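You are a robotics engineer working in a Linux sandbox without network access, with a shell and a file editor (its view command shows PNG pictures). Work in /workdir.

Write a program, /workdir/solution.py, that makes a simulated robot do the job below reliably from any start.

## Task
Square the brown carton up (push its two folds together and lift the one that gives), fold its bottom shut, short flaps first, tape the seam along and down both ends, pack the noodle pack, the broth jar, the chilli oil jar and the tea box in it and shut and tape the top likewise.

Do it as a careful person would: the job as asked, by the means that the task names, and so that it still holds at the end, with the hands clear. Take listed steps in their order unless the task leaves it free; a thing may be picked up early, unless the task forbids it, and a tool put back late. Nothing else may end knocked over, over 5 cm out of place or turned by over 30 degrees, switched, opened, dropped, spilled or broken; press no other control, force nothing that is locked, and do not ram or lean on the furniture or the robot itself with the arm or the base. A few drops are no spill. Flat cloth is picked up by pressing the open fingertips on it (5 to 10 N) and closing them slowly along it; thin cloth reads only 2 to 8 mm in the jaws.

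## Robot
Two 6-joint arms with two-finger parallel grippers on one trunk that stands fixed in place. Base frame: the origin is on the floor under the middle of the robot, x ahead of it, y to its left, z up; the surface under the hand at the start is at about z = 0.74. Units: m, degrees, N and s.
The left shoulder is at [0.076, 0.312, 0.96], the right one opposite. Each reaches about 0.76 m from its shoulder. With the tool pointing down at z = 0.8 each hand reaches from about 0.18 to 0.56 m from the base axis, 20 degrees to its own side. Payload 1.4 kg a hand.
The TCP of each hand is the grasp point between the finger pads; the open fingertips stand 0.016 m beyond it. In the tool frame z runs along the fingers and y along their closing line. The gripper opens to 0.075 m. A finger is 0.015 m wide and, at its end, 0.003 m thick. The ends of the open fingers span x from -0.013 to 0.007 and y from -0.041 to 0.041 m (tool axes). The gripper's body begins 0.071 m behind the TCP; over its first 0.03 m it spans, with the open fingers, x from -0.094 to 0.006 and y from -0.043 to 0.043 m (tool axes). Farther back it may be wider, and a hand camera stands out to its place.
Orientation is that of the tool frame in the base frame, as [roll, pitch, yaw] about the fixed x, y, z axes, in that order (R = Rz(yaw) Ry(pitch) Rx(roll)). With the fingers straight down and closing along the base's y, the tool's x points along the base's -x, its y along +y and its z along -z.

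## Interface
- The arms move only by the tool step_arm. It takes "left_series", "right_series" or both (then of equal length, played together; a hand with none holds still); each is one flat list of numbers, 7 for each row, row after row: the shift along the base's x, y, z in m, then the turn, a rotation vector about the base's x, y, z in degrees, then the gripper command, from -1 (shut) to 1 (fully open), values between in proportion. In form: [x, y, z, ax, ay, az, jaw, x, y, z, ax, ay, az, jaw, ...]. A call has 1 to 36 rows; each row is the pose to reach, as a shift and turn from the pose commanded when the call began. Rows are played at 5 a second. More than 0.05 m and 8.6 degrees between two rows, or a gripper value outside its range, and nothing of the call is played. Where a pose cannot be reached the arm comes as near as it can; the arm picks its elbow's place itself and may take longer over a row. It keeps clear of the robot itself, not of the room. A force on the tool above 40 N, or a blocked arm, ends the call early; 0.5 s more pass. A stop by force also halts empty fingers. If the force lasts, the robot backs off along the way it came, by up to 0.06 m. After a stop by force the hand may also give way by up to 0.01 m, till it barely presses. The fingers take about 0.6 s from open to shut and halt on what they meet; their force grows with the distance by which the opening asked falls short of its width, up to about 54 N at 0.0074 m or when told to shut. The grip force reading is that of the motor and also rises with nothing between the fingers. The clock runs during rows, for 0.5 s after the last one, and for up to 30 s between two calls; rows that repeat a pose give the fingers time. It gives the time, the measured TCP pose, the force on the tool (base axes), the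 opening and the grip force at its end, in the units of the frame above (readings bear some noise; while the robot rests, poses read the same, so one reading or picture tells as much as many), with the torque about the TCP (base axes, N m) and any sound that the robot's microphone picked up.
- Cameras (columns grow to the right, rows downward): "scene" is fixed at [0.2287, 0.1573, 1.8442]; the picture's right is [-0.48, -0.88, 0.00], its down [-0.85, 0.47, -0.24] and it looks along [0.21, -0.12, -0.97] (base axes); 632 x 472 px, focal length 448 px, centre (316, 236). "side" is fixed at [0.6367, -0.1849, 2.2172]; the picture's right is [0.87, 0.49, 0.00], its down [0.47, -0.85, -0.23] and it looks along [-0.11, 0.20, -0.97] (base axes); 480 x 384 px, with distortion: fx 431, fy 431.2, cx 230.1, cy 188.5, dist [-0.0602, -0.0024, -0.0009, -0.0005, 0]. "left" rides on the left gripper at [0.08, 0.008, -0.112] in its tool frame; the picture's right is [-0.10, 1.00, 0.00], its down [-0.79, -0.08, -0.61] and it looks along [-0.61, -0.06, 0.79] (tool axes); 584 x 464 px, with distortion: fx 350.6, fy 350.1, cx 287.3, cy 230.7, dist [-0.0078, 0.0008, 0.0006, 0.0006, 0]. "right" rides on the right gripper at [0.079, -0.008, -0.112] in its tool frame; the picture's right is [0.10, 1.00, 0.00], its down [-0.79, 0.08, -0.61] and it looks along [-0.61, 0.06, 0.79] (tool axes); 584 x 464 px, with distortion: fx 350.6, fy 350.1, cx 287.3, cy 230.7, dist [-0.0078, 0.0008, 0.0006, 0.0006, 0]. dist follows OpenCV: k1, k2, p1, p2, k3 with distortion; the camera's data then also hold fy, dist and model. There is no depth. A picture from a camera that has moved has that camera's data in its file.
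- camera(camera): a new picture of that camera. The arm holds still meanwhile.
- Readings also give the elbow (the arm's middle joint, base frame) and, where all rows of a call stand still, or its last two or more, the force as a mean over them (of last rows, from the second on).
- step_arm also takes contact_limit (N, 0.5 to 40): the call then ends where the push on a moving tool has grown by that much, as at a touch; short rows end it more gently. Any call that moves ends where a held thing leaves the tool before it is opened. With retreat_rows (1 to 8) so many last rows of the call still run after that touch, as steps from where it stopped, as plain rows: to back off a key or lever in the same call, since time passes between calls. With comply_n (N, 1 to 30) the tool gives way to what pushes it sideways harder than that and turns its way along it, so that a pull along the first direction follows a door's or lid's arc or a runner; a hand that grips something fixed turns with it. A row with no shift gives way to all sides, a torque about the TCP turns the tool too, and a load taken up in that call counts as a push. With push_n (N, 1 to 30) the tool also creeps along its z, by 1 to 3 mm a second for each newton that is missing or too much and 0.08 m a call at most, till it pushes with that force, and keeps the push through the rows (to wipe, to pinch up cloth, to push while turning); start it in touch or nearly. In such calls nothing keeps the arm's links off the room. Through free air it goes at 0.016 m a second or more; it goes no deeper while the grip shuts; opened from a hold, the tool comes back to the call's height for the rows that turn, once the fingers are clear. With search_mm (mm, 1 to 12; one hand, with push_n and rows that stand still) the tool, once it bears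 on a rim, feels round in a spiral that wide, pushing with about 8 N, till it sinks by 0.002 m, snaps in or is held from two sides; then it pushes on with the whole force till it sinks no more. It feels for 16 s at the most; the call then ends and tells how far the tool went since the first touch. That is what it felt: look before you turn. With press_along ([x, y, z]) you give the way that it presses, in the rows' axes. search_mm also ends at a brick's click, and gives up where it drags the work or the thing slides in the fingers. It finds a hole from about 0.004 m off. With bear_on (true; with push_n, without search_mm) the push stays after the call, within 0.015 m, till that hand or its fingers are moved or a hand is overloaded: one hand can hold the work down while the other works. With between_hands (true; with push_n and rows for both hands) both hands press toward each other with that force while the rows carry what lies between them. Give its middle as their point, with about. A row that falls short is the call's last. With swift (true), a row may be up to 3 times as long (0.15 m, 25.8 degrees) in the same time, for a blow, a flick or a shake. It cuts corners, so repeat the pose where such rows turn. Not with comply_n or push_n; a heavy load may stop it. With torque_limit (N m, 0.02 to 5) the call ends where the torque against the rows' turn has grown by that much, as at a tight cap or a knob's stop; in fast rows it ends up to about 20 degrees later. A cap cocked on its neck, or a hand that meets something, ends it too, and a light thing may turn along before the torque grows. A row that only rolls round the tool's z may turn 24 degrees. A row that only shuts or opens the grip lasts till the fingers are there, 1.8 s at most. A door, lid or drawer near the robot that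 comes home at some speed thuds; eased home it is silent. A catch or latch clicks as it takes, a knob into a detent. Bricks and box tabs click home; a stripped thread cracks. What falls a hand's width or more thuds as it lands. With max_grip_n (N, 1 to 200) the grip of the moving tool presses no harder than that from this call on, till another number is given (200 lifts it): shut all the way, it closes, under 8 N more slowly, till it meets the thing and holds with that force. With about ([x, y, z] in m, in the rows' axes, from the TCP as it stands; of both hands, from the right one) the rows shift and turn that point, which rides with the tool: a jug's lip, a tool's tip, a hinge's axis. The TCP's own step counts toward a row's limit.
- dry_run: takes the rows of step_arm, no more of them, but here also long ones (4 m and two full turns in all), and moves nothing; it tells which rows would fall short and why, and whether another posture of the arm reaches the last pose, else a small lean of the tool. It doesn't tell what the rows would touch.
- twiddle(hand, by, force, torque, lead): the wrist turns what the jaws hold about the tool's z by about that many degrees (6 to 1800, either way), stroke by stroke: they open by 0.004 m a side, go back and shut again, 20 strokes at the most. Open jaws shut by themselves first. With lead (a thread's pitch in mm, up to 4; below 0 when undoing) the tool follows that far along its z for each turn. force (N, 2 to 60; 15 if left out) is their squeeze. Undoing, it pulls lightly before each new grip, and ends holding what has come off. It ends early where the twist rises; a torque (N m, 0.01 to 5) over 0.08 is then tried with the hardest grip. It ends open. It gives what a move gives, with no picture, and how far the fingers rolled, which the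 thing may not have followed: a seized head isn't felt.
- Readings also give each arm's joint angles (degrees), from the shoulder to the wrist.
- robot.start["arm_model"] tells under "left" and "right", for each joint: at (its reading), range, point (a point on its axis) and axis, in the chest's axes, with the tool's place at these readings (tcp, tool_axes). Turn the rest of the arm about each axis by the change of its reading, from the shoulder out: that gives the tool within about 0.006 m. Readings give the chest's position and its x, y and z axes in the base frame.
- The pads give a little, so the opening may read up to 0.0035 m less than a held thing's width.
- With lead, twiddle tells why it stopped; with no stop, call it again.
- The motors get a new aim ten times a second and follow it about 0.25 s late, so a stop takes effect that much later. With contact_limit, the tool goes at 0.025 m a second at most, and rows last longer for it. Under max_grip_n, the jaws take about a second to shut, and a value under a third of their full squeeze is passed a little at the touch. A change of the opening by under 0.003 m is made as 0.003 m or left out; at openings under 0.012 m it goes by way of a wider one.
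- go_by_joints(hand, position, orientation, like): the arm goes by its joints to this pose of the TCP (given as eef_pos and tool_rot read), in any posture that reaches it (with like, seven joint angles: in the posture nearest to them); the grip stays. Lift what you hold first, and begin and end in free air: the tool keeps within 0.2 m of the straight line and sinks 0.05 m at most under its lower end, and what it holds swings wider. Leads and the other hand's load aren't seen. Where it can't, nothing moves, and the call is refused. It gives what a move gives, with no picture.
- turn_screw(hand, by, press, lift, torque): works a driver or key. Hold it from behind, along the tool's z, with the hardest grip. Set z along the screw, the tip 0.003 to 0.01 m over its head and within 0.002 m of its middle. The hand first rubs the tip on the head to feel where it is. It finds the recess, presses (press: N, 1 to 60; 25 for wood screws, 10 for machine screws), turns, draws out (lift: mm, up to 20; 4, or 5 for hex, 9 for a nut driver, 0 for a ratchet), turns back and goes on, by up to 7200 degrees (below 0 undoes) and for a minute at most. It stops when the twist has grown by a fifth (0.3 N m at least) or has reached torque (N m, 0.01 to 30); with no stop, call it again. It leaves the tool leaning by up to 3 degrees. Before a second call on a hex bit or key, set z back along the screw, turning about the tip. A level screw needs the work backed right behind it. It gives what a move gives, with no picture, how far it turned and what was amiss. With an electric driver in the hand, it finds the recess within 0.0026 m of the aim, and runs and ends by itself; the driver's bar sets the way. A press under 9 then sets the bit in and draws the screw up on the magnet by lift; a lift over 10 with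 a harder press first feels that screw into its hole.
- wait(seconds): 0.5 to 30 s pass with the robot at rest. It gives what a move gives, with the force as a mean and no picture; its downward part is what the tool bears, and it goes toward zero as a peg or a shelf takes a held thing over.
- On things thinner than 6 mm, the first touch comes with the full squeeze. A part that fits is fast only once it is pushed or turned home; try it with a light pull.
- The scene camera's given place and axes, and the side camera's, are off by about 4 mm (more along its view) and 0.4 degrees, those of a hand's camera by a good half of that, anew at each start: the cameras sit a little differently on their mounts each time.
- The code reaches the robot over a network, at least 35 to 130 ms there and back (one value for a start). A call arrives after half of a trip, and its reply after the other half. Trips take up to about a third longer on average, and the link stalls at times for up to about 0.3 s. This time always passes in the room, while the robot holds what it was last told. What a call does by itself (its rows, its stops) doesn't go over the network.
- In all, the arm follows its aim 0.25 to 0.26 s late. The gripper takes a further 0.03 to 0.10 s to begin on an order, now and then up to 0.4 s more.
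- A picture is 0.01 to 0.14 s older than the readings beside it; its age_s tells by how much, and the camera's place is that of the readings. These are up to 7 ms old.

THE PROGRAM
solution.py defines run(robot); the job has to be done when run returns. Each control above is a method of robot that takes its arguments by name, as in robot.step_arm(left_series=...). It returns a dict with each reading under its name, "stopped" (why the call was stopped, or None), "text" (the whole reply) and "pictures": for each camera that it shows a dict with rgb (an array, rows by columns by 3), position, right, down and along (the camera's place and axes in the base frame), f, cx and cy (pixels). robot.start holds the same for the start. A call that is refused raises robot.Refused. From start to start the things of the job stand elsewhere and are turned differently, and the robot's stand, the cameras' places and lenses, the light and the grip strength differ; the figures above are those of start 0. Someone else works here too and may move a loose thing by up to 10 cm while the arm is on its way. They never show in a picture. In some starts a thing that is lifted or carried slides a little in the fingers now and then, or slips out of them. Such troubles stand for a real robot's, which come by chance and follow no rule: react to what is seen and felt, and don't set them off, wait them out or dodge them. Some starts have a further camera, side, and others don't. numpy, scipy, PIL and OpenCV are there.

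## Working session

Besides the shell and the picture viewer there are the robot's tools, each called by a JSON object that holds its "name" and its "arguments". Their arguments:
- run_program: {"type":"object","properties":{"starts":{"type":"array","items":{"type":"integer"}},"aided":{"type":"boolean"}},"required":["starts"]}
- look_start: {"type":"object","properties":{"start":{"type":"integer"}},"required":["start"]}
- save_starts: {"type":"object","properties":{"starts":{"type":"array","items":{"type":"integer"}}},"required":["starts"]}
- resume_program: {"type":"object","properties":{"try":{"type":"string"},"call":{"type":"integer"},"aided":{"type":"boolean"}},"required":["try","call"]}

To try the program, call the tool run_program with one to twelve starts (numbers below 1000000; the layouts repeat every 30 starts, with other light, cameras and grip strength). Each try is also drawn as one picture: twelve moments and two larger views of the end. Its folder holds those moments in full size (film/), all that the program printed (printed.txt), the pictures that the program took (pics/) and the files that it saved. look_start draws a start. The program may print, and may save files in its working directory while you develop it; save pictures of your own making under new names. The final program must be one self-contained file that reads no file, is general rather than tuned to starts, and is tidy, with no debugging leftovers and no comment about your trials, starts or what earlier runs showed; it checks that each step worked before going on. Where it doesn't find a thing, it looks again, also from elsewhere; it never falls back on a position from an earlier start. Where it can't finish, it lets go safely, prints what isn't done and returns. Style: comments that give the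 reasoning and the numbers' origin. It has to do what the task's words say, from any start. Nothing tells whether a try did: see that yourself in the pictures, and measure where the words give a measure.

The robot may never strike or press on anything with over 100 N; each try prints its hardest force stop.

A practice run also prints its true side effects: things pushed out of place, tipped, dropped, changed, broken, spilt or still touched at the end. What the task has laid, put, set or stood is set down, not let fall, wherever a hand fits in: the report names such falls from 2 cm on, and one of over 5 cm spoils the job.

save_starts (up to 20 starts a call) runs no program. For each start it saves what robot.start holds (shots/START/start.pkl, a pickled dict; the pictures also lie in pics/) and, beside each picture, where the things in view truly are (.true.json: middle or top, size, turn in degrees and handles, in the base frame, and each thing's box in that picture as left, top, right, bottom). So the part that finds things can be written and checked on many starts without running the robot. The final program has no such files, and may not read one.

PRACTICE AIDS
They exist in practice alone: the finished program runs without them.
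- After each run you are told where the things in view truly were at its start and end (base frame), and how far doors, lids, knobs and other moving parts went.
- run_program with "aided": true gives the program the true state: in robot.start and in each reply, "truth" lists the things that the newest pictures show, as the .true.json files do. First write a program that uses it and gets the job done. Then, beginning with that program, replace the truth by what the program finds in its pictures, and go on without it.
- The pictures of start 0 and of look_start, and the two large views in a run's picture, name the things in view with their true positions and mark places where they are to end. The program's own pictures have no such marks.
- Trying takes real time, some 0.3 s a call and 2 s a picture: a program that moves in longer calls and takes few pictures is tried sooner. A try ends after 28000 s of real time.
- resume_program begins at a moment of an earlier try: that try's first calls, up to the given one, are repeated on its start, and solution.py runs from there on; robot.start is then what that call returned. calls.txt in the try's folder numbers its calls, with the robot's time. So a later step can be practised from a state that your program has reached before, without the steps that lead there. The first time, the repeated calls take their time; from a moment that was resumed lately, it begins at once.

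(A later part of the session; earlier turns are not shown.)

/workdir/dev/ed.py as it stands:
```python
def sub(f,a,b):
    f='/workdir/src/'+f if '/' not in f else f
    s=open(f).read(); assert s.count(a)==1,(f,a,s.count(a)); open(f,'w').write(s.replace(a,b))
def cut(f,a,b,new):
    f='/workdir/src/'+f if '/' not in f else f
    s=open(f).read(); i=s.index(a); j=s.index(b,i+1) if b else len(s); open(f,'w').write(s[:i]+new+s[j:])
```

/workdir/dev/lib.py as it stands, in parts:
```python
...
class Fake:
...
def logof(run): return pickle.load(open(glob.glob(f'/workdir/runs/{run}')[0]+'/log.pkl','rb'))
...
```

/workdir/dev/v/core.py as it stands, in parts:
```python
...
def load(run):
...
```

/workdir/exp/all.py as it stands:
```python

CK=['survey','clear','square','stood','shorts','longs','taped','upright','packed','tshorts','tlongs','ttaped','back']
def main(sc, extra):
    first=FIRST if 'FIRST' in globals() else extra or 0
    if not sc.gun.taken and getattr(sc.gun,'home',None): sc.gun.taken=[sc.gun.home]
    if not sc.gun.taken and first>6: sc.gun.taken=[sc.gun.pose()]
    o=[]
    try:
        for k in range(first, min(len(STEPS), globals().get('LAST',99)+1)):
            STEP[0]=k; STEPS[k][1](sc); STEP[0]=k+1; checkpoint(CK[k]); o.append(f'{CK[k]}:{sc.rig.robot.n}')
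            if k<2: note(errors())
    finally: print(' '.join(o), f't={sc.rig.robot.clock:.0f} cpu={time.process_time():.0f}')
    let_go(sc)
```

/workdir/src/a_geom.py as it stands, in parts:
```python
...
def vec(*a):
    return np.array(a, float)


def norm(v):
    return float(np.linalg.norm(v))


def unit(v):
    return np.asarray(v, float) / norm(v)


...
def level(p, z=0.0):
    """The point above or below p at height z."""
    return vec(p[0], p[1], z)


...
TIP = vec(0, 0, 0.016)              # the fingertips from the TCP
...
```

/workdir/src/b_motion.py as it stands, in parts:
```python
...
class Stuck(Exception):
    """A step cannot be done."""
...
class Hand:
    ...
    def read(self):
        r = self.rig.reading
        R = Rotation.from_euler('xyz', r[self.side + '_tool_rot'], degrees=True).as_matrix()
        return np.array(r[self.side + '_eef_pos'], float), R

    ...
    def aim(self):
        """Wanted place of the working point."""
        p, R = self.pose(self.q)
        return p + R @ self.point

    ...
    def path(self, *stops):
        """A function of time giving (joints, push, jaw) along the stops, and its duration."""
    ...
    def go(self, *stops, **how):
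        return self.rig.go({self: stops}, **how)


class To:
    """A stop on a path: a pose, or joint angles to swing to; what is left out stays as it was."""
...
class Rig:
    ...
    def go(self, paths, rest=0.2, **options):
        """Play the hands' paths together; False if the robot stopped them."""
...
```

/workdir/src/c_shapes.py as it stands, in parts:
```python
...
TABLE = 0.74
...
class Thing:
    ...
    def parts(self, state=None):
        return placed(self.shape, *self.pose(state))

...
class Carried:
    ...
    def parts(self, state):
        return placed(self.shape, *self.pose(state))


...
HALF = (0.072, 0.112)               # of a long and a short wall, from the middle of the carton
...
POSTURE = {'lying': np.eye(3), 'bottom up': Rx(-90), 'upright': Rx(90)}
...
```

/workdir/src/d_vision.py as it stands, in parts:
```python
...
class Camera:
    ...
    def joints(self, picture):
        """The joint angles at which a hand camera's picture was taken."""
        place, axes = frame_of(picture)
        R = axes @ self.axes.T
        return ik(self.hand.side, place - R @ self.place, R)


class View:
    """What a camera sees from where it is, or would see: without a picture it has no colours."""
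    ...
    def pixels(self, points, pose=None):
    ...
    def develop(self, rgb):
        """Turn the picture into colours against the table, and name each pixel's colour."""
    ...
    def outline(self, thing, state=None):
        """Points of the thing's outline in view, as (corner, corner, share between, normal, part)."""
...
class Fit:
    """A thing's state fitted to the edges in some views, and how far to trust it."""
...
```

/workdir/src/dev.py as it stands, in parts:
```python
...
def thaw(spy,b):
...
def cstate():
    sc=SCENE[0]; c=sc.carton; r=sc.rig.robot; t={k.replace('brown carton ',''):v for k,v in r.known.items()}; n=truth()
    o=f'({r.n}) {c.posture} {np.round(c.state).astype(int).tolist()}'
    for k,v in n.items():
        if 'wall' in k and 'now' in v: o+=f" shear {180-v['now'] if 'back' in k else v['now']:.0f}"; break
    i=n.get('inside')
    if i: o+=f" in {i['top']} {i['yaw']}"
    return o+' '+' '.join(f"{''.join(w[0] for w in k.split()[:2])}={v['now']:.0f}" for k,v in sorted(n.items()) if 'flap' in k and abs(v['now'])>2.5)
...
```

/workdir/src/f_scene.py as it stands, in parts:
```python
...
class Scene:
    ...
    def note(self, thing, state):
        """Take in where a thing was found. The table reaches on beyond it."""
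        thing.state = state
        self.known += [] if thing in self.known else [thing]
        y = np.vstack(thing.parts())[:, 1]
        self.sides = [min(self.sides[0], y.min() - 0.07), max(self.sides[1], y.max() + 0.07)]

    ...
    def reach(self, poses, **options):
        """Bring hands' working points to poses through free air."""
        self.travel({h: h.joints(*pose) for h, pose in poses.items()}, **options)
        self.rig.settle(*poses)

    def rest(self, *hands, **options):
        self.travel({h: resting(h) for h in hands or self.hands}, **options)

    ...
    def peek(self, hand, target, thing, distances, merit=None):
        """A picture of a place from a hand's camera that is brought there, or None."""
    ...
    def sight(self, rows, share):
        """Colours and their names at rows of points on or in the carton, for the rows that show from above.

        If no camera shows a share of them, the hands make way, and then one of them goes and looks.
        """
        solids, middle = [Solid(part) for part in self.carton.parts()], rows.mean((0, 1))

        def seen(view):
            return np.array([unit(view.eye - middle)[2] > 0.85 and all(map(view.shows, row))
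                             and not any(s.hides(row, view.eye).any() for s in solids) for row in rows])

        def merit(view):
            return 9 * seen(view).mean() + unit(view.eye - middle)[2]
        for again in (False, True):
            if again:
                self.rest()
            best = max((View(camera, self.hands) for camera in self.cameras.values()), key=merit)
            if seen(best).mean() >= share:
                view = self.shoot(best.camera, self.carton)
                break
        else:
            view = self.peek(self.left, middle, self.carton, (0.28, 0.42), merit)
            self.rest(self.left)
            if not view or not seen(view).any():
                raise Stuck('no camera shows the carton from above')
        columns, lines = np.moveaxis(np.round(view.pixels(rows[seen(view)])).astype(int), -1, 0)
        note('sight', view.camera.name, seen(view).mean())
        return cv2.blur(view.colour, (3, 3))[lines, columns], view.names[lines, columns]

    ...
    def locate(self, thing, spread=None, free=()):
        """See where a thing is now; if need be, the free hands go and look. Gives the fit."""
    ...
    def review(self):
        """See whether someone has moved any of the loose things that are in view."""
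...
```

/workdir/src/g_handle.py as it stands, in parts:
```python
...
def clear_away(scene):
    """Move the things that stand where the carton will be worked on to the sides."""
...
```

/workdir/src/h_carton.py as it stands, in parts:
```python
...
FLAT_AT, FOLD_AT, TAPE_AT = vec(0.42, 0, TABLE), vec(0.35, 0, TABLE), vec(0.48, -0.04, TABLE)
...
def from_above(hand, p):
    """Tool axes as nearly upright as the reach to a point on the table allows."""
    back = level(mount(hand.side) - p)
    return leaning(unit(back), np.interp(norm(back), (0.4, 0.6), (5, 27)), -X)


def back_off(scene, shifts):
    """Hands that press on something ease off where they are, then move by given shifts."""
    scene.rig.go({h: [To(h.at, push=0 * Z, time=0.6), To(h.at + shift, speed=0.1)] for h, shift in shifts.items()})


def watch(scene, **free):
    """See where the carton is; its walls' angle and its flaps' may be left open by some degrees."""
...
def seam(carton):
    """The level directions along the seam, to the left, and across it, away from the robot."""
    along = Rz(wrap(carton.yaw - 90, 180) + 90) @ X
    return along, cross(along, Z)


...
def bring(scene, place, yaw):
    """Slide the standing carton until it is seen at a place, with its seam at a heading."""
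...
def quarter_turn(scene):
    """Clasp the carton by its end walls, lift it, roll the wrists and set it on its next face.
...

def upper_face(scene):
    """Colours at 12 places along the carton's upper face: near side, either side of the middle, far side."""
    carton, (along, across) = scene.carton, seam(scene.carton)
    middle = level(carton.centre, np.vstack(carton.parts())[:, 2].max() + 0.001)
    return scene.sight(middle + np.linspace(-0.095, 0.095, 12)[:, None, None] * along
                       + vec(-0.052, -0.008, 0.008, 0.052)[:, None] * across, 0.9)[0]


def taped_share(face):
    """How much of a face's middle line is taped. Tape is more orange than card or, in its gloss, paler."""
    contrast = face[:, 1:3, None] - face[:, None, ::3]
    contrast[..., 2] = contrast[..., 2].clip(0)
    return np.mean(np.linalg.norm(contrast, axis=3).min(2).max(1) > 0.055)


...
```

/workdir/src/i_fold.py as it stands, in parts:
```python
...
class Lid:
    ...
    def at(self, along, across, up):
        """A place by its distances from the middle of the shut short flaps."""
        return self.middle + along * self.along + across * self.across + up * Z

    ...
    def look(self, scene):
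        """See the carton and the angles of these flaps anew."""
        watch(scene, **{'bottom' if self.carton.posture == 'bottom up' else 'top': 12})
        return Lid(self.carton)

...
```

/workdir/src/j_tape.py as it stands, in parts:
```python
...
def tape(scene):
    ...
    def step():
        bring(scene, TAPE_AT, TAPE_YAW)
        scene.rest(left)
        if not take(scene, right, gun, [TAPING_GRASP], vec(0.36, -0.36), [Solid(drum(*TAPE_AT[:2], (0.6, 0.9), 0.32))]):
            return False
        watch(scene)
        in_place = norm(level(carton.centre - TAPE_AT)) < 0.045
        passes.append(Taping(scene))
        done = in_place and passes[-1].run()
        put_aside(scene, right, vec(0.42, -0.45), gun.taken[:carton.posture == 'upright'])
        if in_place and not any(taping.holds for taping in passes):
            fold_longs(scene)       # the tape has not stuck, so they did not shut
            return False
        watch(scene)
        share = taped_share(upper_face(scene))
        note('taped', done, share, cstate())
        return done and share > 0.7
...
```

View /workdir/dev/img/m.png

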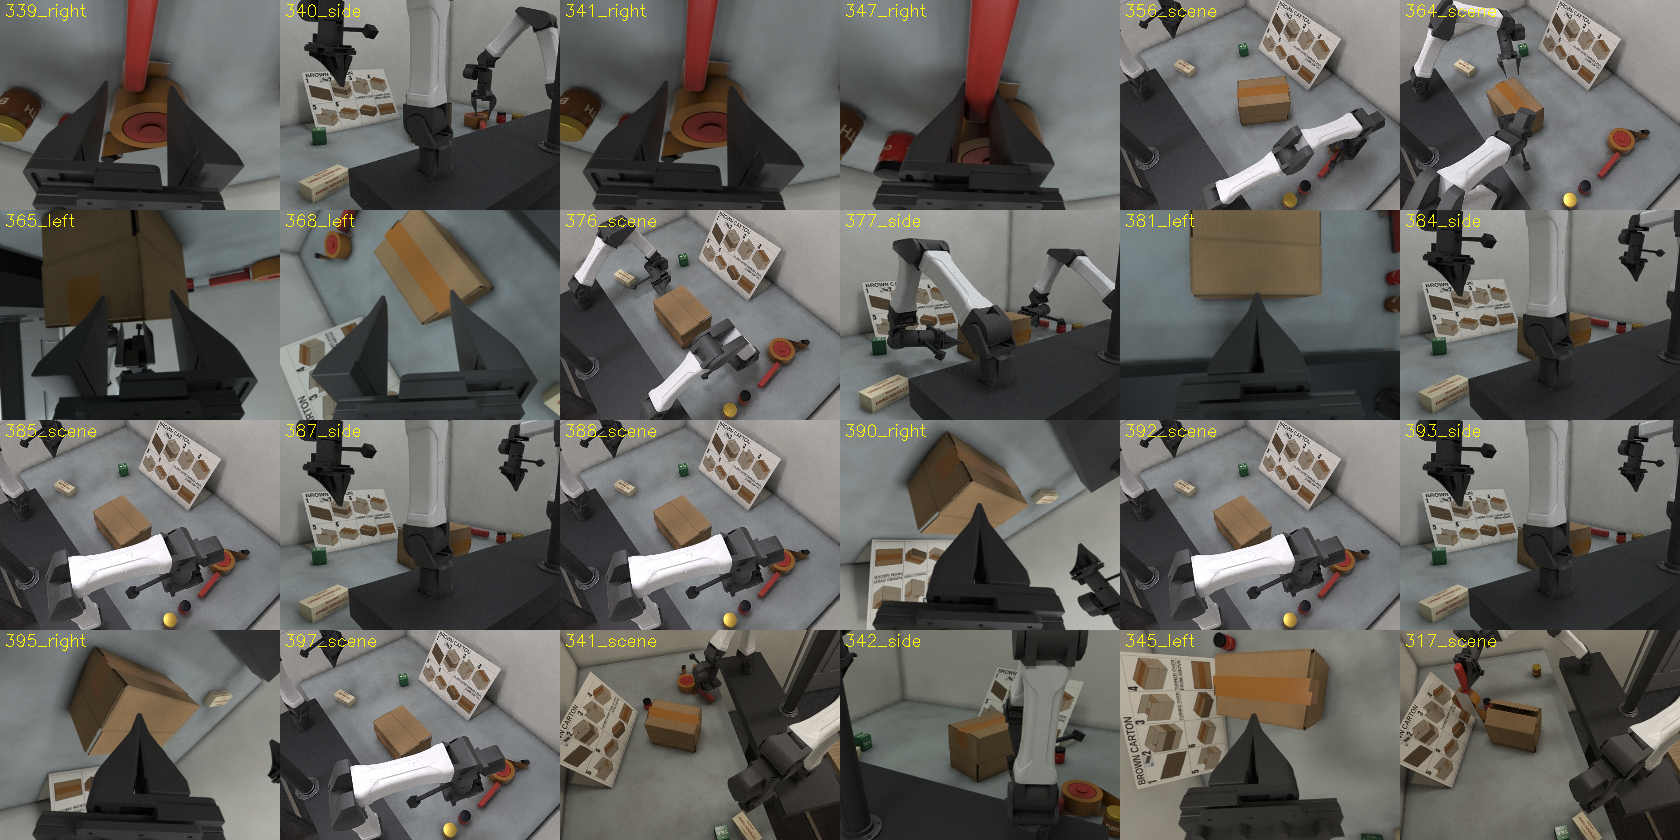

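```bash
cd /workdir; python3 - <<'E'
import cv2,glob,numpy as np
ims=[]
for s in (121,125,132,135,136,137,138,140,141,143):
    im=cv2.imread(f'/workdir/runs/086_start{s}/film.png')[600:,:640]
    ims.append(cv2.putText(cv2.resize(cv2.imread(sorted(glob.glob(f'/workdir/runs/086_start{s}/film/11*'))[0]),(420,315),interpolation=cv2.INTER_AREA),str(s),(4,16),0,.6,(0,255,255),2))
while len(ims)%4: ims.append(ims[0]*0)
cv2.imwrite('/workdir/dev/img/m.png',np.vstack([np.hstack(ims[i:i+4]) for i in range(0,len(ims),4)]))
E
sed -n '/^class View/,/^class Fit/p' src/d_vision.py
```

```text
class View:
    """What a camera sees from where it is, or would see: without a picture it has no colours."""

    def __init__(self, camera, arms, q=None):
        self.camera, self.colour, self.names = camera, None, None
        self.q = camera.hand.measured if camera.hand and q is None else q
        self.eye, self.axes = camera.pose(self.q)
        self.robot = np.zeros(camera.size[::-1], np.uint8)
        for hand in arms:
            own = hand is camera.hand
            q = self.q if own else hand.measured
            p, R = hand.pose(q)
            parts = gripper(hand.width)[:6 if own else None]
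            if hand.held:
                parts += placed(hand.held.shape, *hand.held.grip)
            # An arm not yet calibrated is up to 2 cm from where it is thought to be.
            margin = 0.002 if own else 0.006 if hand.error.any() else 0.02
            self.paint(self.robot, placed(parts, p, R), margin)
            for centre, radius in zip(*limbs(hand.side, q + hand.error[:6])):
                depth = (centre - self.eye) @ self.axes[:, 2]
                if depth > max(0.06, 0.55 * norm(centre - self.eye)):
                    size = camera.focal[0] * (radius + margin) * norm(centre - self.eye) / depth ** 2
                    cv2.circle(self.robot, tuple(self.pixels(centre).astype(int).tolist()), int(size), 1, -1)
        self.hidden = self.robot

    def pixels(self, points, pose=None):
        eye, axes = pose or (self.eye, self.axes)
        d = (points - eye) @ axes
        depth = np.maximum(d[..., 2], 0.02)
        x, y = d[..., 0] / depth, d[..., 1] / depth
        k1, k2, p1, p2, k3 = self.camera.dist
        r = np.minimum(x * x + y * y, 2)
        gain = 1 + r * (k1 + r * (k2 + r * k3))
        bent = np.stack([x * gain + 2 * p1 * x * y + p2 * (r + 2 * x * x),
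                         y * gain + p1 * (r + 2 * y * y) + 2 * p2 * x * y], -1)
        return np.clip(bent * self.camera.focal + self.camera.middle, -9999, 9999)

    def inside(self, pixels, border=0):
        return ((pixels >= border) & (pixels <= np.array(self.camera.size) - 1 - border)).all(-1)

    def shows(self, point):
        at = self.pixels(point)
        ahead = (point - self.eye) @ self.axes[:, 2] > 0.1
        return bool(ahead and self.inside(at, 3) and not self.robot[int(at[1]), int(at[0])])

    def worth(self, thing, state=None):
        """Grows with the share of a thing's outline that is in view, and with its nearness."""
        return self.outline(thing, state)[2] * np.sqrt(self.scale(thing.pose(state)[0]))

    def scale(self, point):
        """Pixels for each m at a point."""
        return self.camera.focal[0] / max(0.05, (point - self.eye) @ self.axes[:, 2])

    def paint(self, mask, parts, margin):
        for part in parts:
            part = part[(part - self.eye) @ self.axes[:, 2] > 0.03]
            if len(part) > 2:
                hull = cv2.convexHull(self.pixels(part).astype(np.int32))
                cv2.fillConvexPoly(mask, hull, 1)
                cv2.polylines(mask, [hull], True, 1, max(1, int(2 * margin * self.scale(part.mean(0)))))

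    def hide(self, parts):
        """Leave out, besides the robot, where other things are: they hide or mimic an outline."""
        self.hidden = self.robot.copy()
        self.paint(self.hidden, parts, 0.004)

    def develop(self, rgb):
        """Turn the picture into colours against the table, and name each pixel's colour."""
        logs = np.log(cv2.GaussianBlur(rgb.astype(np.float32), (0, 0), 0.7) + 2)
        colour = np.dstack([logs[..., 0] - logs[..., 1], logs[..., 1] - logs[..., 2], logs.mean(2)])
        white = self.camera.white
        if white is None:
            at = self.pixels(block(np.linspace(0.26, 0.7, 60), np.linspace(-0.5, 0.5, 130), (TABLE,)))
            columns, rows = at[self.inside(at)].astype(int).T
            table = colour[rows, columns][self.hidden[rows, columns] == 0]
            if len(table) < 300:
                table = colour.reshape(-1, 3)
            else:
                # The table is the bluer part of what is there, for card is brown.
                table = table[table[:, 0] + table[:, 1] <= np.percentile(table[:, 0] + table[:, 1], 30) + 0.12]
                self.camera.white = np.median(table, 0)
            white = np.median(table, 0)
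        self.colour = (colour - white).astype(np.float32)
        # Shade changes brightness far more than hue, so brightness counts a third.
        shades = np.float32([shade for _, shade in SHADES])
        weighted = shades * np.float32([1, 1, 0.09])
        nearest = (self.colour @ weighted.T - (shades * weighted).sum(1) / 2).argmax(2)
        self.names = np.uint8([NAMES.index(name) for name, _ in SHADES])[nearest]
        return self

    def outline(self, thing, state=None):
        """Points of the thing's outline in view, as (corner, corner, share between, normal, part)."""
        parts = thing.parts(state)
        filled = np.zeros(2 * np.array(self.robot.shape), np.uint8)
        rows, first, step = [], 0, max(2.5, 0.005 * self.scale(parts[0].mean(0)))
        for k, part in enumerate(parts):
            at = self.pixels(part)
            hull = cv2.convexHull(at.astype(np.float32), returnPoints=False)[:, 0]
            cv2.fillConvexPoly(filled, np.round(at[hull] * 32 + 8).astype(np.int32), 1, shift=4)
            left = step / 2
            for i, j in zip(hull, np.roll(hull, -1)) if thing.colours[k] else ():
                d = at[j] - at[i]
                length = min(norm(d), 1000) + 1e-9
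                rows += [(first + i, first + j, t / length, d[1] / length, -d[0] / length, k)
                         for t in np.arange(left, length, step)]
                left = (left - length) % step
            first += len(part)
        rows = np.array(rows).reshape(-1, 6)
        at = self.pixels(self.points(rows, np.vstack(parts)))
        outer = np.ones(len(rows), bool)
        for distance in (1.2, 4):
            near = np.clip(np.round((at + distance * rows[:, 3:5]) * 2 + 0.5).astype(int), 0,
                           np.array(filled.shape[::-1]) - 1)
            outer &= filled[near[:, 1], near[:, 0]] == 0
        inside = self.inside(at, 5)
        total = (outer | ~inside).sum()
        rows, at = rows[outer & inside], at[outer & inside]
        free = self.hidden[at[:, 1].astype(int), at[:, 0].astype(int)] == 0
        return rows[free], at[free], free.sum() / max(total, 1)

    @staticmethod
    def points(rows, corners):
        share = rows[:, 2:3]
        return corners[rows[:, 0].astype(int)] * (1 - share) + corners[rows[:, 1].astype(int)] * share

    def match(self, thing, state, reach):
        """Outline points with the edges, where the thing's colour ends, within reach (m) of them."""
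        rows, at, _ = self.outline(thing, state)
        if not len(rows):
            return rows, at, 0
        reach = int(np.clip(reach * self.scale(thing.pose(state)[0]), 3, 40))
        along = np.arange(-reach - 4, reach + 4.1, 0.5)
        line = (at[:, None] + along[None, :, None] * rows[:, None, 3:5]).astype(np.float32)
        colour = cv2.remap(self.colour, line[..., 0], line[..., 1], cv2.INTER_LINEAR,
                           borderMode=cv2.BORDER_REPLICATE)
        hidden = np.cumsum(cv2.remap(self.hidden, line[..., 0], line[..., 1], cv2.INTER_NEAREST,
                                     borderValue=1), 1)
        hue = np.array([COLOUR[thing.colours[int(k)]][:2] for k in rows[:, 5]])[:, None]
        strength = (hue ** 2).sum(2)
        # Black has no hue, and where it mirrors the light it is not much darker than what is beside it.
        darkness = colour[..., 2].max(1, keepdims=True).clip(max=0.1) - colour[..., 2]
        own = (colour[..., :2] * hue).sum(2) / np.maximum(strength, 1e-6)
        if 'black' in thing.colours:
            own = np.maximum(own, 1.6 * darkness - 0.15)
        total = np.cumsum(np.clip(own, 0, 1), 1)
        k = np.arange(8, len(along) - 8)
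        inner, outer = (total[:, k - 2] - total[:, k - 8]) / 6, (total[:, k + 8] - total[:, k + 2]) / 6
        sharpness = (2 * total[:, k] - total[:, k - 4] - total[:, k + 4]) / 4
        edge = (inner - outer > 0.25) & (outer < 0.36 * inner) & (hidden[:, k + 8] == hidden[:, k - 8])
        best = np.where(edge, sharpness - 0.3 * abs(along[k]) / reach, -9).argmax(1)
        n = np.arange(len(rows))
        # The mean over the step tells where it is, to a fraction of a pixel.
        mean = (total[n, k[best] + 4] - total[n, k[best] - 4]) / 8
        share = np.clip((mean - outer[n, best]) / np.maximum((inner - outer)[n, best], 0.1), 0, 1)
        found = at + (along[k[best]] + 0.25 + 4 * (share - 0.5))[:, None] * rows[:, 3:5]
        clear = hidden[:, len(along) // 2 + 8] == hidden[:, len(along) // 2 - 8]
        return rows[edge[n, best]], found[edge[n, best]], (clear | edge[n, best]).sum()

    def laid(self, grid, height):
        """The pixels' colour names on a level plane, and where that plane can be seen."""
        points = np.dstack([grid, np.full(grid.shape[:2], height)])
        at = self.pixels(points).astype(np.float32)
        names, hidden = (cv2.remap(m, at[..., 0], at[..., 1], cv2.INTER_NEAREST, borderValue=1)
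                         for m in (self.names, self.hidden))
        return names, np.float32((hidden == 0) & ((points - self.eye) @ self.axes[:, 2] > 0.05))

    def misses(self, match, corners, pose=None):
        """Pixels from matched outline points to their edges."""
        rows, found, _ = match
        return ((self.pixels(self.points(rows, corners), pose) - found) * rows[:, 3:5]).sum(1)


CELL = 0.004
WORKSPACE = ((0.2, 0.86), (-0.64, 0.64))        # what the arms can reach of the table
BARE = [NAMES.index('table'), NAMES.index('glare')]


def cells(x, y):
    return np.stack(np.meshgrid(np.arange(*x, CELL), np.arange(*y, CELL), indexing='ij'), -1)


def blobs(thing, views, count):
    """The places on the table that show a patch of the thing's colours of about its size."""
    grid = cells(*WORKSPACE)
    wanted = [NAMES.index(c) for c in thing.colours if c and c != 'black']
    own, seen = 0, 0
    for view in views:
        names, free = view.laid(grid, TABLE + thing.height / 2)
        own, seen = own + np.isin(names, wanted) * free, seen + free
    share, size = np.float32(own / np.maximum(seen, 1)), thing.size[0] / 4 / CELL
    patch = cv2.GaussianBlur(share, (0, 0), size) - cv2.GaussianBlur(share, (0, 0), 2.5 * size)
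    for _ in range(count):
        k = np.unravel_index(patch.argmax(), patch.shape)
        if patch[k] < 0.02:
            return
        yield grid[k]
        patch[np.linalg.norm(grid - grid[k], axis=2) < thing.size[0] / 2 + 0.02] = 0


def stencils(view, thing, state, height):
    """The thing as a view sees it, cast on a level plane: a mask for each colour, and a rim."""
    parts = thing.parts(state)
    cast = [(p - view.eye) * (height - view.eye[2]) / np.minimum(p[:, 2:] - view.eye[2], -0.02) for p in parts]
    cast = [(view.eye[:2] + c[:, :2] - state[:2] / 1000) / CELL for c in cast]
    half = min(int(max(abs(c).max() for c in cast)) + 6, 110)
    painted = np.zeros((2 * half + 1,) * 2, np.uint8)
    for k in np.argsort([p[:, 2].max() for p in parts]):
        hull = cv2.convexHull(np.round((cast[k][:, ::-1] + half) * 16).astype(np.int32))
        colour = thing.colours[k]
        cv2.fillConvexPoly(painted, hull, NAMES.index(colour) if colour else 99, shift=4)
    whole = np.uint8(painted > 0)
    rim = cv2.dilate(whole, np.ones((11, 11))) - cv2.dilate(whole, np.ones((5, 5)))
    return {int(n): np.float32(painted == n) for n in np.unique(painted) if 0 < n < 99}, np.float32(rim)


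def search(thing, views, state, within, yaws):
    """How well (up to 1) the thing's colours match at best near a state, and the state there.

    Each view is laid on the level plane through the thing's middle, where a shift of the thing is
    a shift of its image. Its colours count for it inside its outline, and around it all but the
    bare table counts against it.
    """
    centre, _ = thing.pose(state)
    span = within + thing.size[0] + 0.03
    grid = cells(*[(c - span, c + span) for c in centre[:2]])
    near = np.linalg.norm(grid - centre[:2], axis=2) <= within
    maps = [view.laid(grid, centre[2]) for view in views]

    def summed(image, mask):
        return cv2.filter2D(np.float32(image), -1, mask, borderType=cv2.BORDER_CONSTANT)
    best = (-1.0, state)
    for yaw in yaws:
        trial = np.r_[state[:2], yaw, state[3:]]
        score, seen = 0, 0
        for view, (names, free) in zip(views, maps):
            masks, rim = stencils(view, thing, trial, centre[2])
            area = sum(m.sum() for m in masks.values()) + 1e-6
            for n, mask in masks.items():
                worth = np.where(names == n, 1, np.where(names == 0, -1, 0.3 * np.isin(names, list(masks))))
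                score = score + summed(worth * free, mask) / area
                seen = seen + summed(free, mask) / area
            score = score - summed(~np.isin(names, BARE) * free, rim) / (rim.sum() + 1e-6)
        score = np.where(near, score / np.maximum(seen, 0.7), -1)
        k = np.unravel_index(score.argmax(), score.shape)
        if score[k] > best[0]:
            best = (float(score[k]), np.r_[1000 * grid[k], trial[2:]])
    return best


def robust_fit(blocks, x, rounds=3):
    """Least squares with x held toward 0; all is in units of its spread, and outliers fade out.

    Each block is a function giving misses, with the indices of x that they depend on.
    """
    for _ in range(rounds):
        information, gradient = np.eye(len(x)), x.copy()
        for misses, used in blocks:
            r = misses(x)
            J = np.column_stack([(misses(x + 1e-3 * step) - r) / 1e-3 for step in np.eye(len(x))[used]])
            # Neighbouring outline points err alike, so four of them count as one.
            weight = 0.25 / (1 + r ** 2)
            information[np.ix_(used, used)] += J.T @ (weight[:, None] * J)
            gradient[used] += J.T @ (weight * r)
        covariance = np.linalg.inv(information)
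        x = x - covariance @ gradient
    return x, covariance


class Fit:
```

View /workdir/dev/img/m.png

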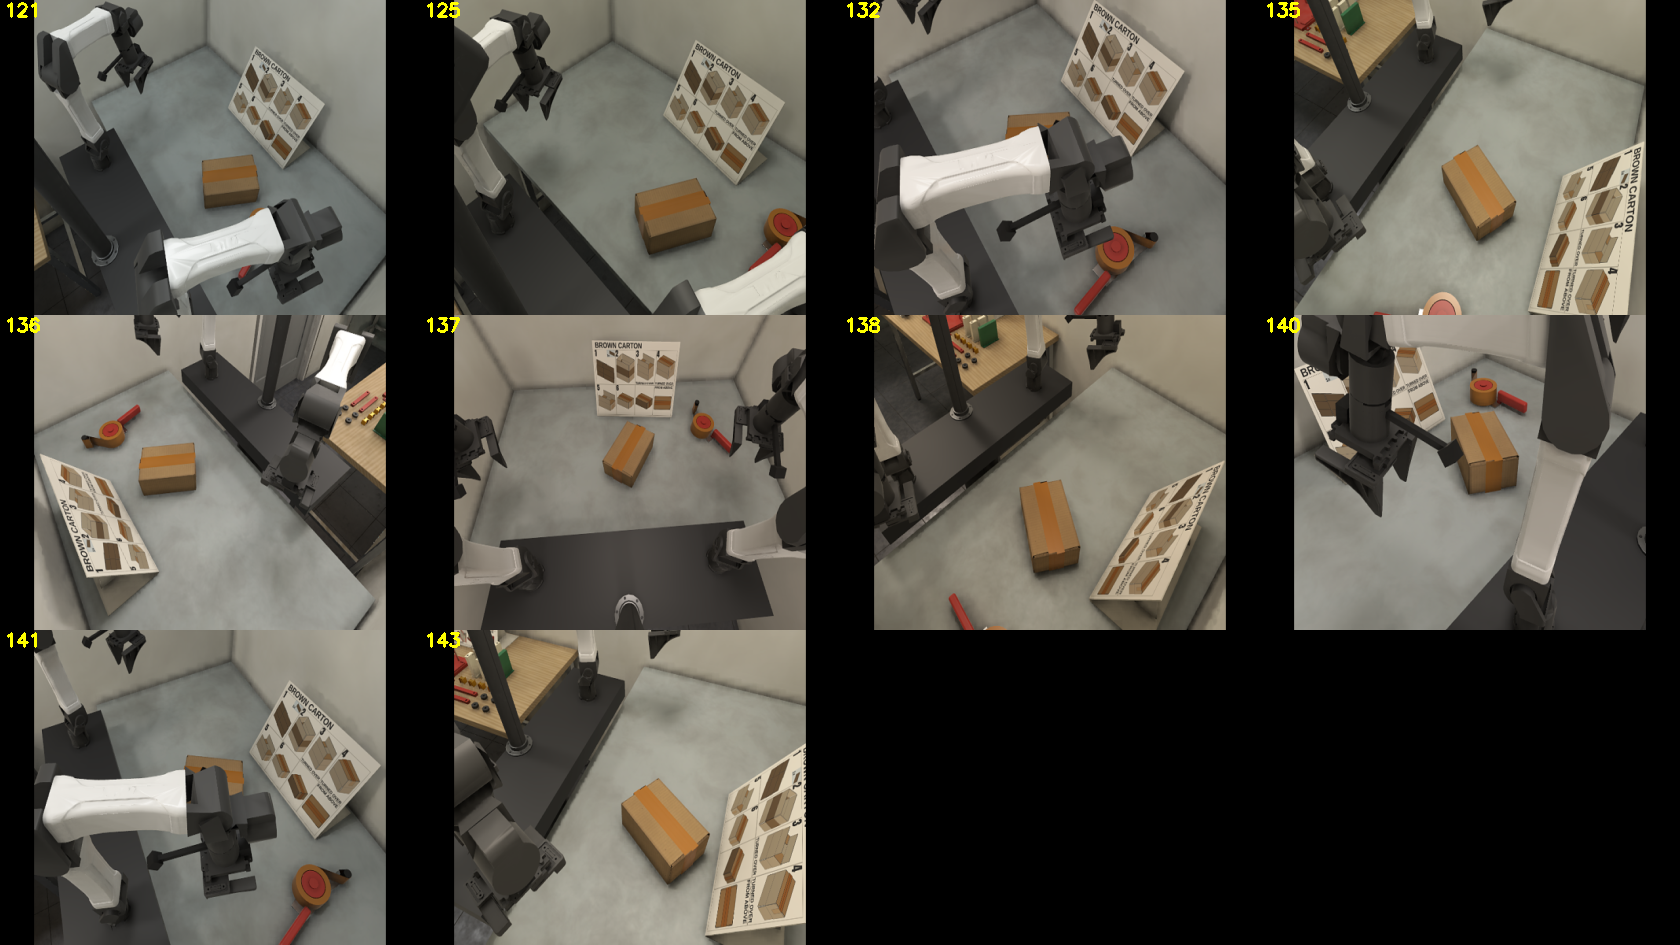

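```bash
cd /workdir; cat > dev/t21.py <<'E'
exec(open('/workdir/dev/lib.py').read())
import os,collections
res=collections.defaultdict(list)
for d in sorted(glob.glob('/workdir/runs/08[45]_start*')):
    run=os.path.basename(d); ck={f.split('ck_')[1][:-4]:pickle.load(open(f,'rb'))[0] for f in glob.glob(d+'/ck_*.pkl')}
    if 'upright' not in ck: continue
    L=logof(run)
    for k,name,a,e in L:
        if name!='camera' or not (ck['taped']-4<k<=ck['upright'] or k>ck.get('ttaped',9999)-4): continue
        sc=thaw(Fake({}),e['scene']); c=sc.carton
        T={t['name']:t for t in e.get('truth',[])}
        f=glob.glob(f'{d}/c{k:04d}_*.jpg')[0]; cam=sc.cameras[f.split('_')[-1][:-4]]
        v=View(cam,sc.hands,cam.joints(e['cam']) if cam.hand else None)
        if v.outline(c)[2]<.4: continue
        v.develop(cv2.imread(f)[:,:,::-1]); fit=Fit(c,[v],c.state,c.spread)
        if not fit.good: continue
        c.state=fit.state
        kind='taped' if c.posture=='bottom up' or k>ck.get('ttaped',9999)-4 else c.posture
        along,across=seam(c); middle=level(c.centre,np.vstack(c.parts())[:,2].max()+.001)
        rows=middle+np.linspace(-.095,.095,12)[:,None,None]*along+vec(-.052,-.008,.008,.052)[:,None]*across
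        ok=np.array([all(map(v.shows,r)) for r in rows])
        if ok.mean()<.5: continue
        cols,lines=np.moveaxis(np.round(v.pixels(rows[ok])).astype(int),-1,0)
        res[kind].append((round(unit(v.eye-middle)[2],2),round(taped_share(cv2.blur(v.colour,(3,3))[lines,cols]),2),run[:3]+'/'+run[9:],k,cam.name))
for kind,v in res.items():
    print(kind,len(v))
    for lo,hi in((0,.4),(.4,.55),(.55,.7),(.7,.85),(.85,1.01)):
        w=[x for x in v if lo<=x[0]<hi]
        if w: print('  ',lo,len(w),'min',min(w,key=lambda x:x[1]),'max',max(w,key=lambda x:x[1]))
E
python3 dev/t21.py | sed 's/np.float64//g'
```

```text
taped 173
   0.55 5 min ((0.67), (1.0), '084/8', 306, 'scene') max ((0.67), (1.0), '084/8', 306, 'scene')
   0.7 38 min ((0.81), (1.0), '084/10', 278, 'scene') max ((0.81), (1.0), '084/10', 278, 'scene')
   0.85 130 min ((0.88), (1.0), '084/10', 276, 'left') max ((0.88), (1.0), '084/10', 276, 'left')
lying 62
   0.55 2 min ((0.63), (0.0), '084/8', 349, 'scene') max ((0.63), (0.0), '084/8', 349, 'scene')
   0.7 20 min ((0.83), (0.0), '084/10', 320, 'scene') max ((0.72), (0.18), '084/6', 317, 'scene')
   0.85 40 min ((0.86), (0.0), '084/10', 325, 'left') max ((0.88), (0.9), '085/10', 347, 'left')
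upright 36
   0.55 1 min ((0.62), (0.62), '084/8', 361, 'scene') max ((0.62), (0.62), '084/8', 361, 'scene')
   0.7 8 min ((0.82), (0.36), '085/10', 358, 'scene') max ((0.8), (1.0), '084/11', 348, 'scene')
   0.85 27 min ((0.97), (0.08), '085/7', 324, 'side') max ((0.98), (1.0), '084/6', 330, 'side')
```

```bash
cd /workdir; grep -h -A14 "== taped" runs/085_start10/notes.txt | cut -c1-170; grep -h "^face" runs/08[45]*/notes.txt | awk '{print $2, ($2=="bottom"?$3:"")}' | sort | uniq -c; sed -n '/^class Carton/,/^class Carried/p' src/c_shapes.py; sed -n '/^class Fit/,/^def calibrate/p' src/d_vision.py
```

```text
== taped call 302 t=595 cpu=41
gauge [-1.134 -0.016 -1.301  0.     0.     0.   ] 0.94 16 [1.409 1.441 1.148 0.    0.    0.   ]
(320) bottom up [475, -39, -28, 90, 90, 90, 90, 90, 0, 0, 0, 0] shear 87 in [0.474, -0.04, 0.896] -28.0 bb=91 fb=90 lb=99 rb=100 sup 0.68 n229 d[1.  1.  0.3 0. ]
(328) bottom up [350, 3, -90, 90, 90, 90, 90, 90, 0, 0, 0, 0] shear 87 in [0.351, 0.002, 0.896] -89.0 bb=91 fb=90 lb=99 rb=100 sup 0.81 n264 d[0.8 0.4 0.1 0. ]
sight left 0.9166666666666666
(343) lying [348, 6, -89, 90, 90, 90, 90, 90, 0, 0, 0, 0] shear 87 in [0.308, 0.002, 0.813] -89.0 bb=91 fb=90 lb=98 rb=99 sup 0.81 n225 d[0.7 0.6 0.2 0. ]
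sight left 1.0
face lying -0.045778565 -0.10278466 0.08333333333333333
(351) lying [346, 1, -89, 90, 90, 90, 90, 90, 0, 0, 0, 0] shear 87 in [0.308, 0.002, 0.813] -89.0 bb=91 lb=98 rb=99 sup 0.95 n243 d[1.  1.  0.3 0. ]
(359) upright [351, 3, -91, 90, 90, 90, 90, 90, 0, 0, 0, 0] shear 87 in [0.351, 0.004, 0.748] -91.0 bb=90 fb=90 lb=97 rb=98 sup 0.53 n169 d[0.7 0.6 0.2 0. ]
sight left 0.8333333333333334
face upright -0.045778565 -0.6487717 0.9
== upright call 365 t=737 cpu=46
(367) upright [347, 5, -93, 90, 90, 90, 90, 90, 0, 0, 0, 0] shear 87 in [0.351, 0.004, 0.748] -91.0 lb=97 rb=98 sup 0.79 n210 d[1.  1.  0.3 0. ]
(381) upright [348, 6, -93, 90, 90, 90, 90, 90, 0, 0, 0, 0] shear 87 in [0.351, 0.004, 0.748] -91.0 bb=90 fb=90 lb=97 rb=98 sup 0.77 n170 d[1.  1.1 0.3 0. ]
     14 lying 
     14 upright 
class Carton(Thing):
    """Four walls with a flap at each end, going round long, short, long, short.

    After place and heading its state holds the angle between the walls (0 is flat, 90 square)
    and the flaps' angles (0 is in line with the wall, 90 shut). Its place is the tube's middle.
    """

    def __init__(self):
        super().__init__('carton', [], (LONG, SHORT, 0), 360, 0.8)
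        self.colours = ['card'] * 12
        self.posture = 'lying'
        self.state = np.r_[450, 0, -90, 2, np.zeros(8)]
        self.spread = np.r_[40, 40, 20, np.zeros(9)]

    def local(self, state):
        up = vec(cosd(state[SHEAR]), 0, sind(state[SHEAR]))
        inward = vec(-up[2], 0, up[0])
        walls = [(-SHORT / 2 * up - CARD / 2 * Z, X, Z), (LONG / 2 * X - CARD / 2 * inward, up, inward),
                 (SHORT / 2 * up + CARD / 2 * Z, X, -Z), (-LONG / 2 * X + CARD / 2 * inward, up, -inward)]
        parts = []
        for i, (middle, along, inside) in enumerate(walls):
            length, hinge = (LONG, SHORT)[i % 2], HINGE[i % 2]
            parts.append(slab(middle, length * along, 2 * hinge * Y, CARD * inside))
            for end, angle in ((-Y, state[BOTTOM + i]), (Y, state[TOP + i])):
                out = end * cosd(angle) + inside * sind(angle)
                parts.append(slab(middle + hinge * end + FLAP / 2 * out, (length - 0.006) * along,
                                  FLAP * out, CARD * cross(along, out)))
        return np.array(parts)

    def pose(self, state=None):
        state = self.state if state is None else state
        R = Rz(state[2]) @ POSTURE[self.posture]
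        return vec(state[0] / 1000, state[1] / 1000, TABLE - (self.local(state) @ R[2]).min()), R

    def parts(self, state=None):
        state = self.state if state is None else state
        parts = self.local(state) @ (Rz(state[2]) @ POSTURE[self.posture]).T
        return list(parts + vec(state[0] / 1000, state[1] / 1000, TABLE - parts[..., 2].min()))

    @property
    def height(self):
        return 2 * (self.centre[2] - TABLE)


class Fit:
    """A thing's state fitted to the edges in some views, and how far to trust it."""

    def __init__(self, thing, views, state, spread, sag=0.003, reaches=(0.016, 0.008, 0.004, 0.003)):
        free, eyes, views = np.flatnonzero(spread), [v.eye for v in views], [copy.copy(v) for v in views]
        # What calibration leaves shifts a whole picture: 2 pixels on a hand, half of one if fixed.
        # A hand may also be lower than it seems, which from a low angle looks like a greater distance.
        drift = np.array([(2, 2, sag) if v.camera.hand else (0.5, 0.5, 0) for v in views])
        x = np.zeros(len(free) + drift.size)

        def changed(x):
            new = state.copy()
            new[free] += x[:len(free)] * spread[free]
            return new

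        def drifts(x):
            return x[len(free):].reshape(-1, 3) * drift

        def misses(x):
            corners = np.vstack(thing.parts(changed(x)))
            return np.concatenate([v.misses(m, corners, (eye - d[2] * Z, v.axes)) + m[0][:, 3:5] @ d[:2]
                                   for v, eye, m, d in zip(views, eyes, matches, drifts(x))]) / noise
        for reach in reaches:
            for v, eye, d in zip(views, eyes, drifts(x)):
                v.eye = eye - d[2] * Z
            matches = [v.match(thing, changed(x), reach) for v in views]
            noise = np.concatenate([np.full(len(m[0]), max(0.7, reach * v.scale(thing.pose(state)[0]) / 5))
                                    for v, m in zip(views, matches)])
            x, covariance = robust_fit([(misses, np.arange(len(x)))], x)
        self.state, self.matches, self.sag = changed(x), matches, drifts(x)[0, 2]
        self.doubt = np.zeros(len(state))
        self.doubt[free] = np.sqrt(np.diag(covariance))[:len(free)] * spread[free]
        self.count = int((abs(misses(x)) < 2).sum())
        self.support = self.count / max(1, sum(m[2] for m in matches))
        self.seen = max(v.outline(thing, self.state)[2] for v in views)

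    @property
    def good(self):
        """Half of the outline in view lies on edges, and that fixes the place to a few mm."""
        return self.support > 0.5 and self.count >= 15 and self.doubt[:2].max() < 4 and self.doubt[2] < 6


def calibrate(carton, views):
```

```bash
cd /workdir; python3 - <<'E'
import sys; sys.path.insert(0,'dev')
from ed import *
s=open('src/h_carton.py').read()
s=s[:s.index('def upper_face(scene):')]+'''def is_open(scene):
    """Whether a fingertip goes into the carton from above; it looks much alike on each of its faces."""
    hand, corners = scene.left, np.vstack(scene.carton.parts())
    hand.point, middle = TIP, level(corners.max(0) + corners.min(0), 2 * TABLE) / 2
    scene.reach({hand: (middle + 0.19 * Z, from_above(hand, middle))}, jaw=-1)
    # The lying carton is the lowest. Aimed 22 mm under its upper wall, the tip presses on it with 9 N.
    hand.go(To(middle + (2 * HALF[0] - 0.022) * Z, speed=0.04), rest=0.4)
    short = hand.at[2] - hand.aim[2]
    note('poke', 1000*short, cstate())
    back_off(scene, {hand: 0.07 * Z})
    return short < 0.011


def taped_share(scene):
    """How much of the middle line of the carton's upper face is taped, of 12 places along it.

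    Tape is more orange than the card on both sides of it or, in its gloss, paler.
    """
    carton, (along, across) = scene.carton, seam(scene.carton)
    middle = level(carton.centre, np.vstack(carton.parts())[:, 2].max() + 0.001)
    face = scene.sight(middle + np.linspace(-0.095, 0.095, 12)[:, None, None] * along
                       + vec(-0.052, -0.008, 0.008, 0.052)[:, None] * across, 0.9)[0]
    contrast = face[:, 1:3, None] - face[:, None, ::3]
    contrast[..., 2] = contrast[..., 2].clip(0)
    return np.mean(np.linalg.norm(contrast, axis=3).min(2).max(1) > 0.055)


def turn_over(scene):
    """Turn the taped carton onto its bottom."""
    carton = scene.carton
    scene.review()
    clear_away(scene)
    bring(scene, FOLD_AT, 90)
    for _ in range(6):
        quarter_turn(scene)
        # If it has slipped, it is on another face than expected.
        for posture in sorted(POSTURE, key=lambda name: name != carton.posture):
            carton.posture = posture
            with contextlib.suppress(Lost):
                scene.locate(carton, free=scene.hands)
                break
        if is_open(scene):
            carton.posture = 'upright'
            return
        carton.posture = 'bottom up' if taped_share(scene) > 0.5 else 'lying'
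        note('face', carton.posture)
        if carton.posture == 'lying':
            watch(scene)
        else:
            bring(scene, FOLD_AT, 90)
    raise Stuck('the carton cannot be turned over')
'''
open('src/h_carton.py','w').write(s)
sub('j_tape.py','taped_share(upper_face(scene))','taped_share(scene)')
sub('f_scene.py','unit(view.eye - middle)[2] > 0.85 and','unit(view.eye - middle)[2] > 0.6 and')
sub('f_scene.py','''            view = self.peek(self.left, middle, self.carton, (0.28, 0.42), merit)
            self.rest(self.left)
            if not view or not seen(view).any():
                raise Stuck('no camera shows the carton from above')
''','''            for hand in 2 * self.hands:
                view = self.peek(hand, middle, self.carton, (0.28, 0.42), merit)
                self.rest(hand)
                if view and seen(view).any():
                    break
            else:
                raise Stuck('no camera shows the carton from above')
''')
sub('f_scene.py','and then one of them goes and looks.','and then they go and look.')
E
grep -n "^\s*$" src/i_fold.py | head -3; head -3 src/i_fold.py; grep -n "in slot" runs/085*/notes.txt | awk '{print $NF}' | sort -n | tail -4
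./mk all.py
```

```text
2:
3:
6:
# ---------------------------------------------------------------- folding


0.24
0.24
0.24
0.3333333333333333
```

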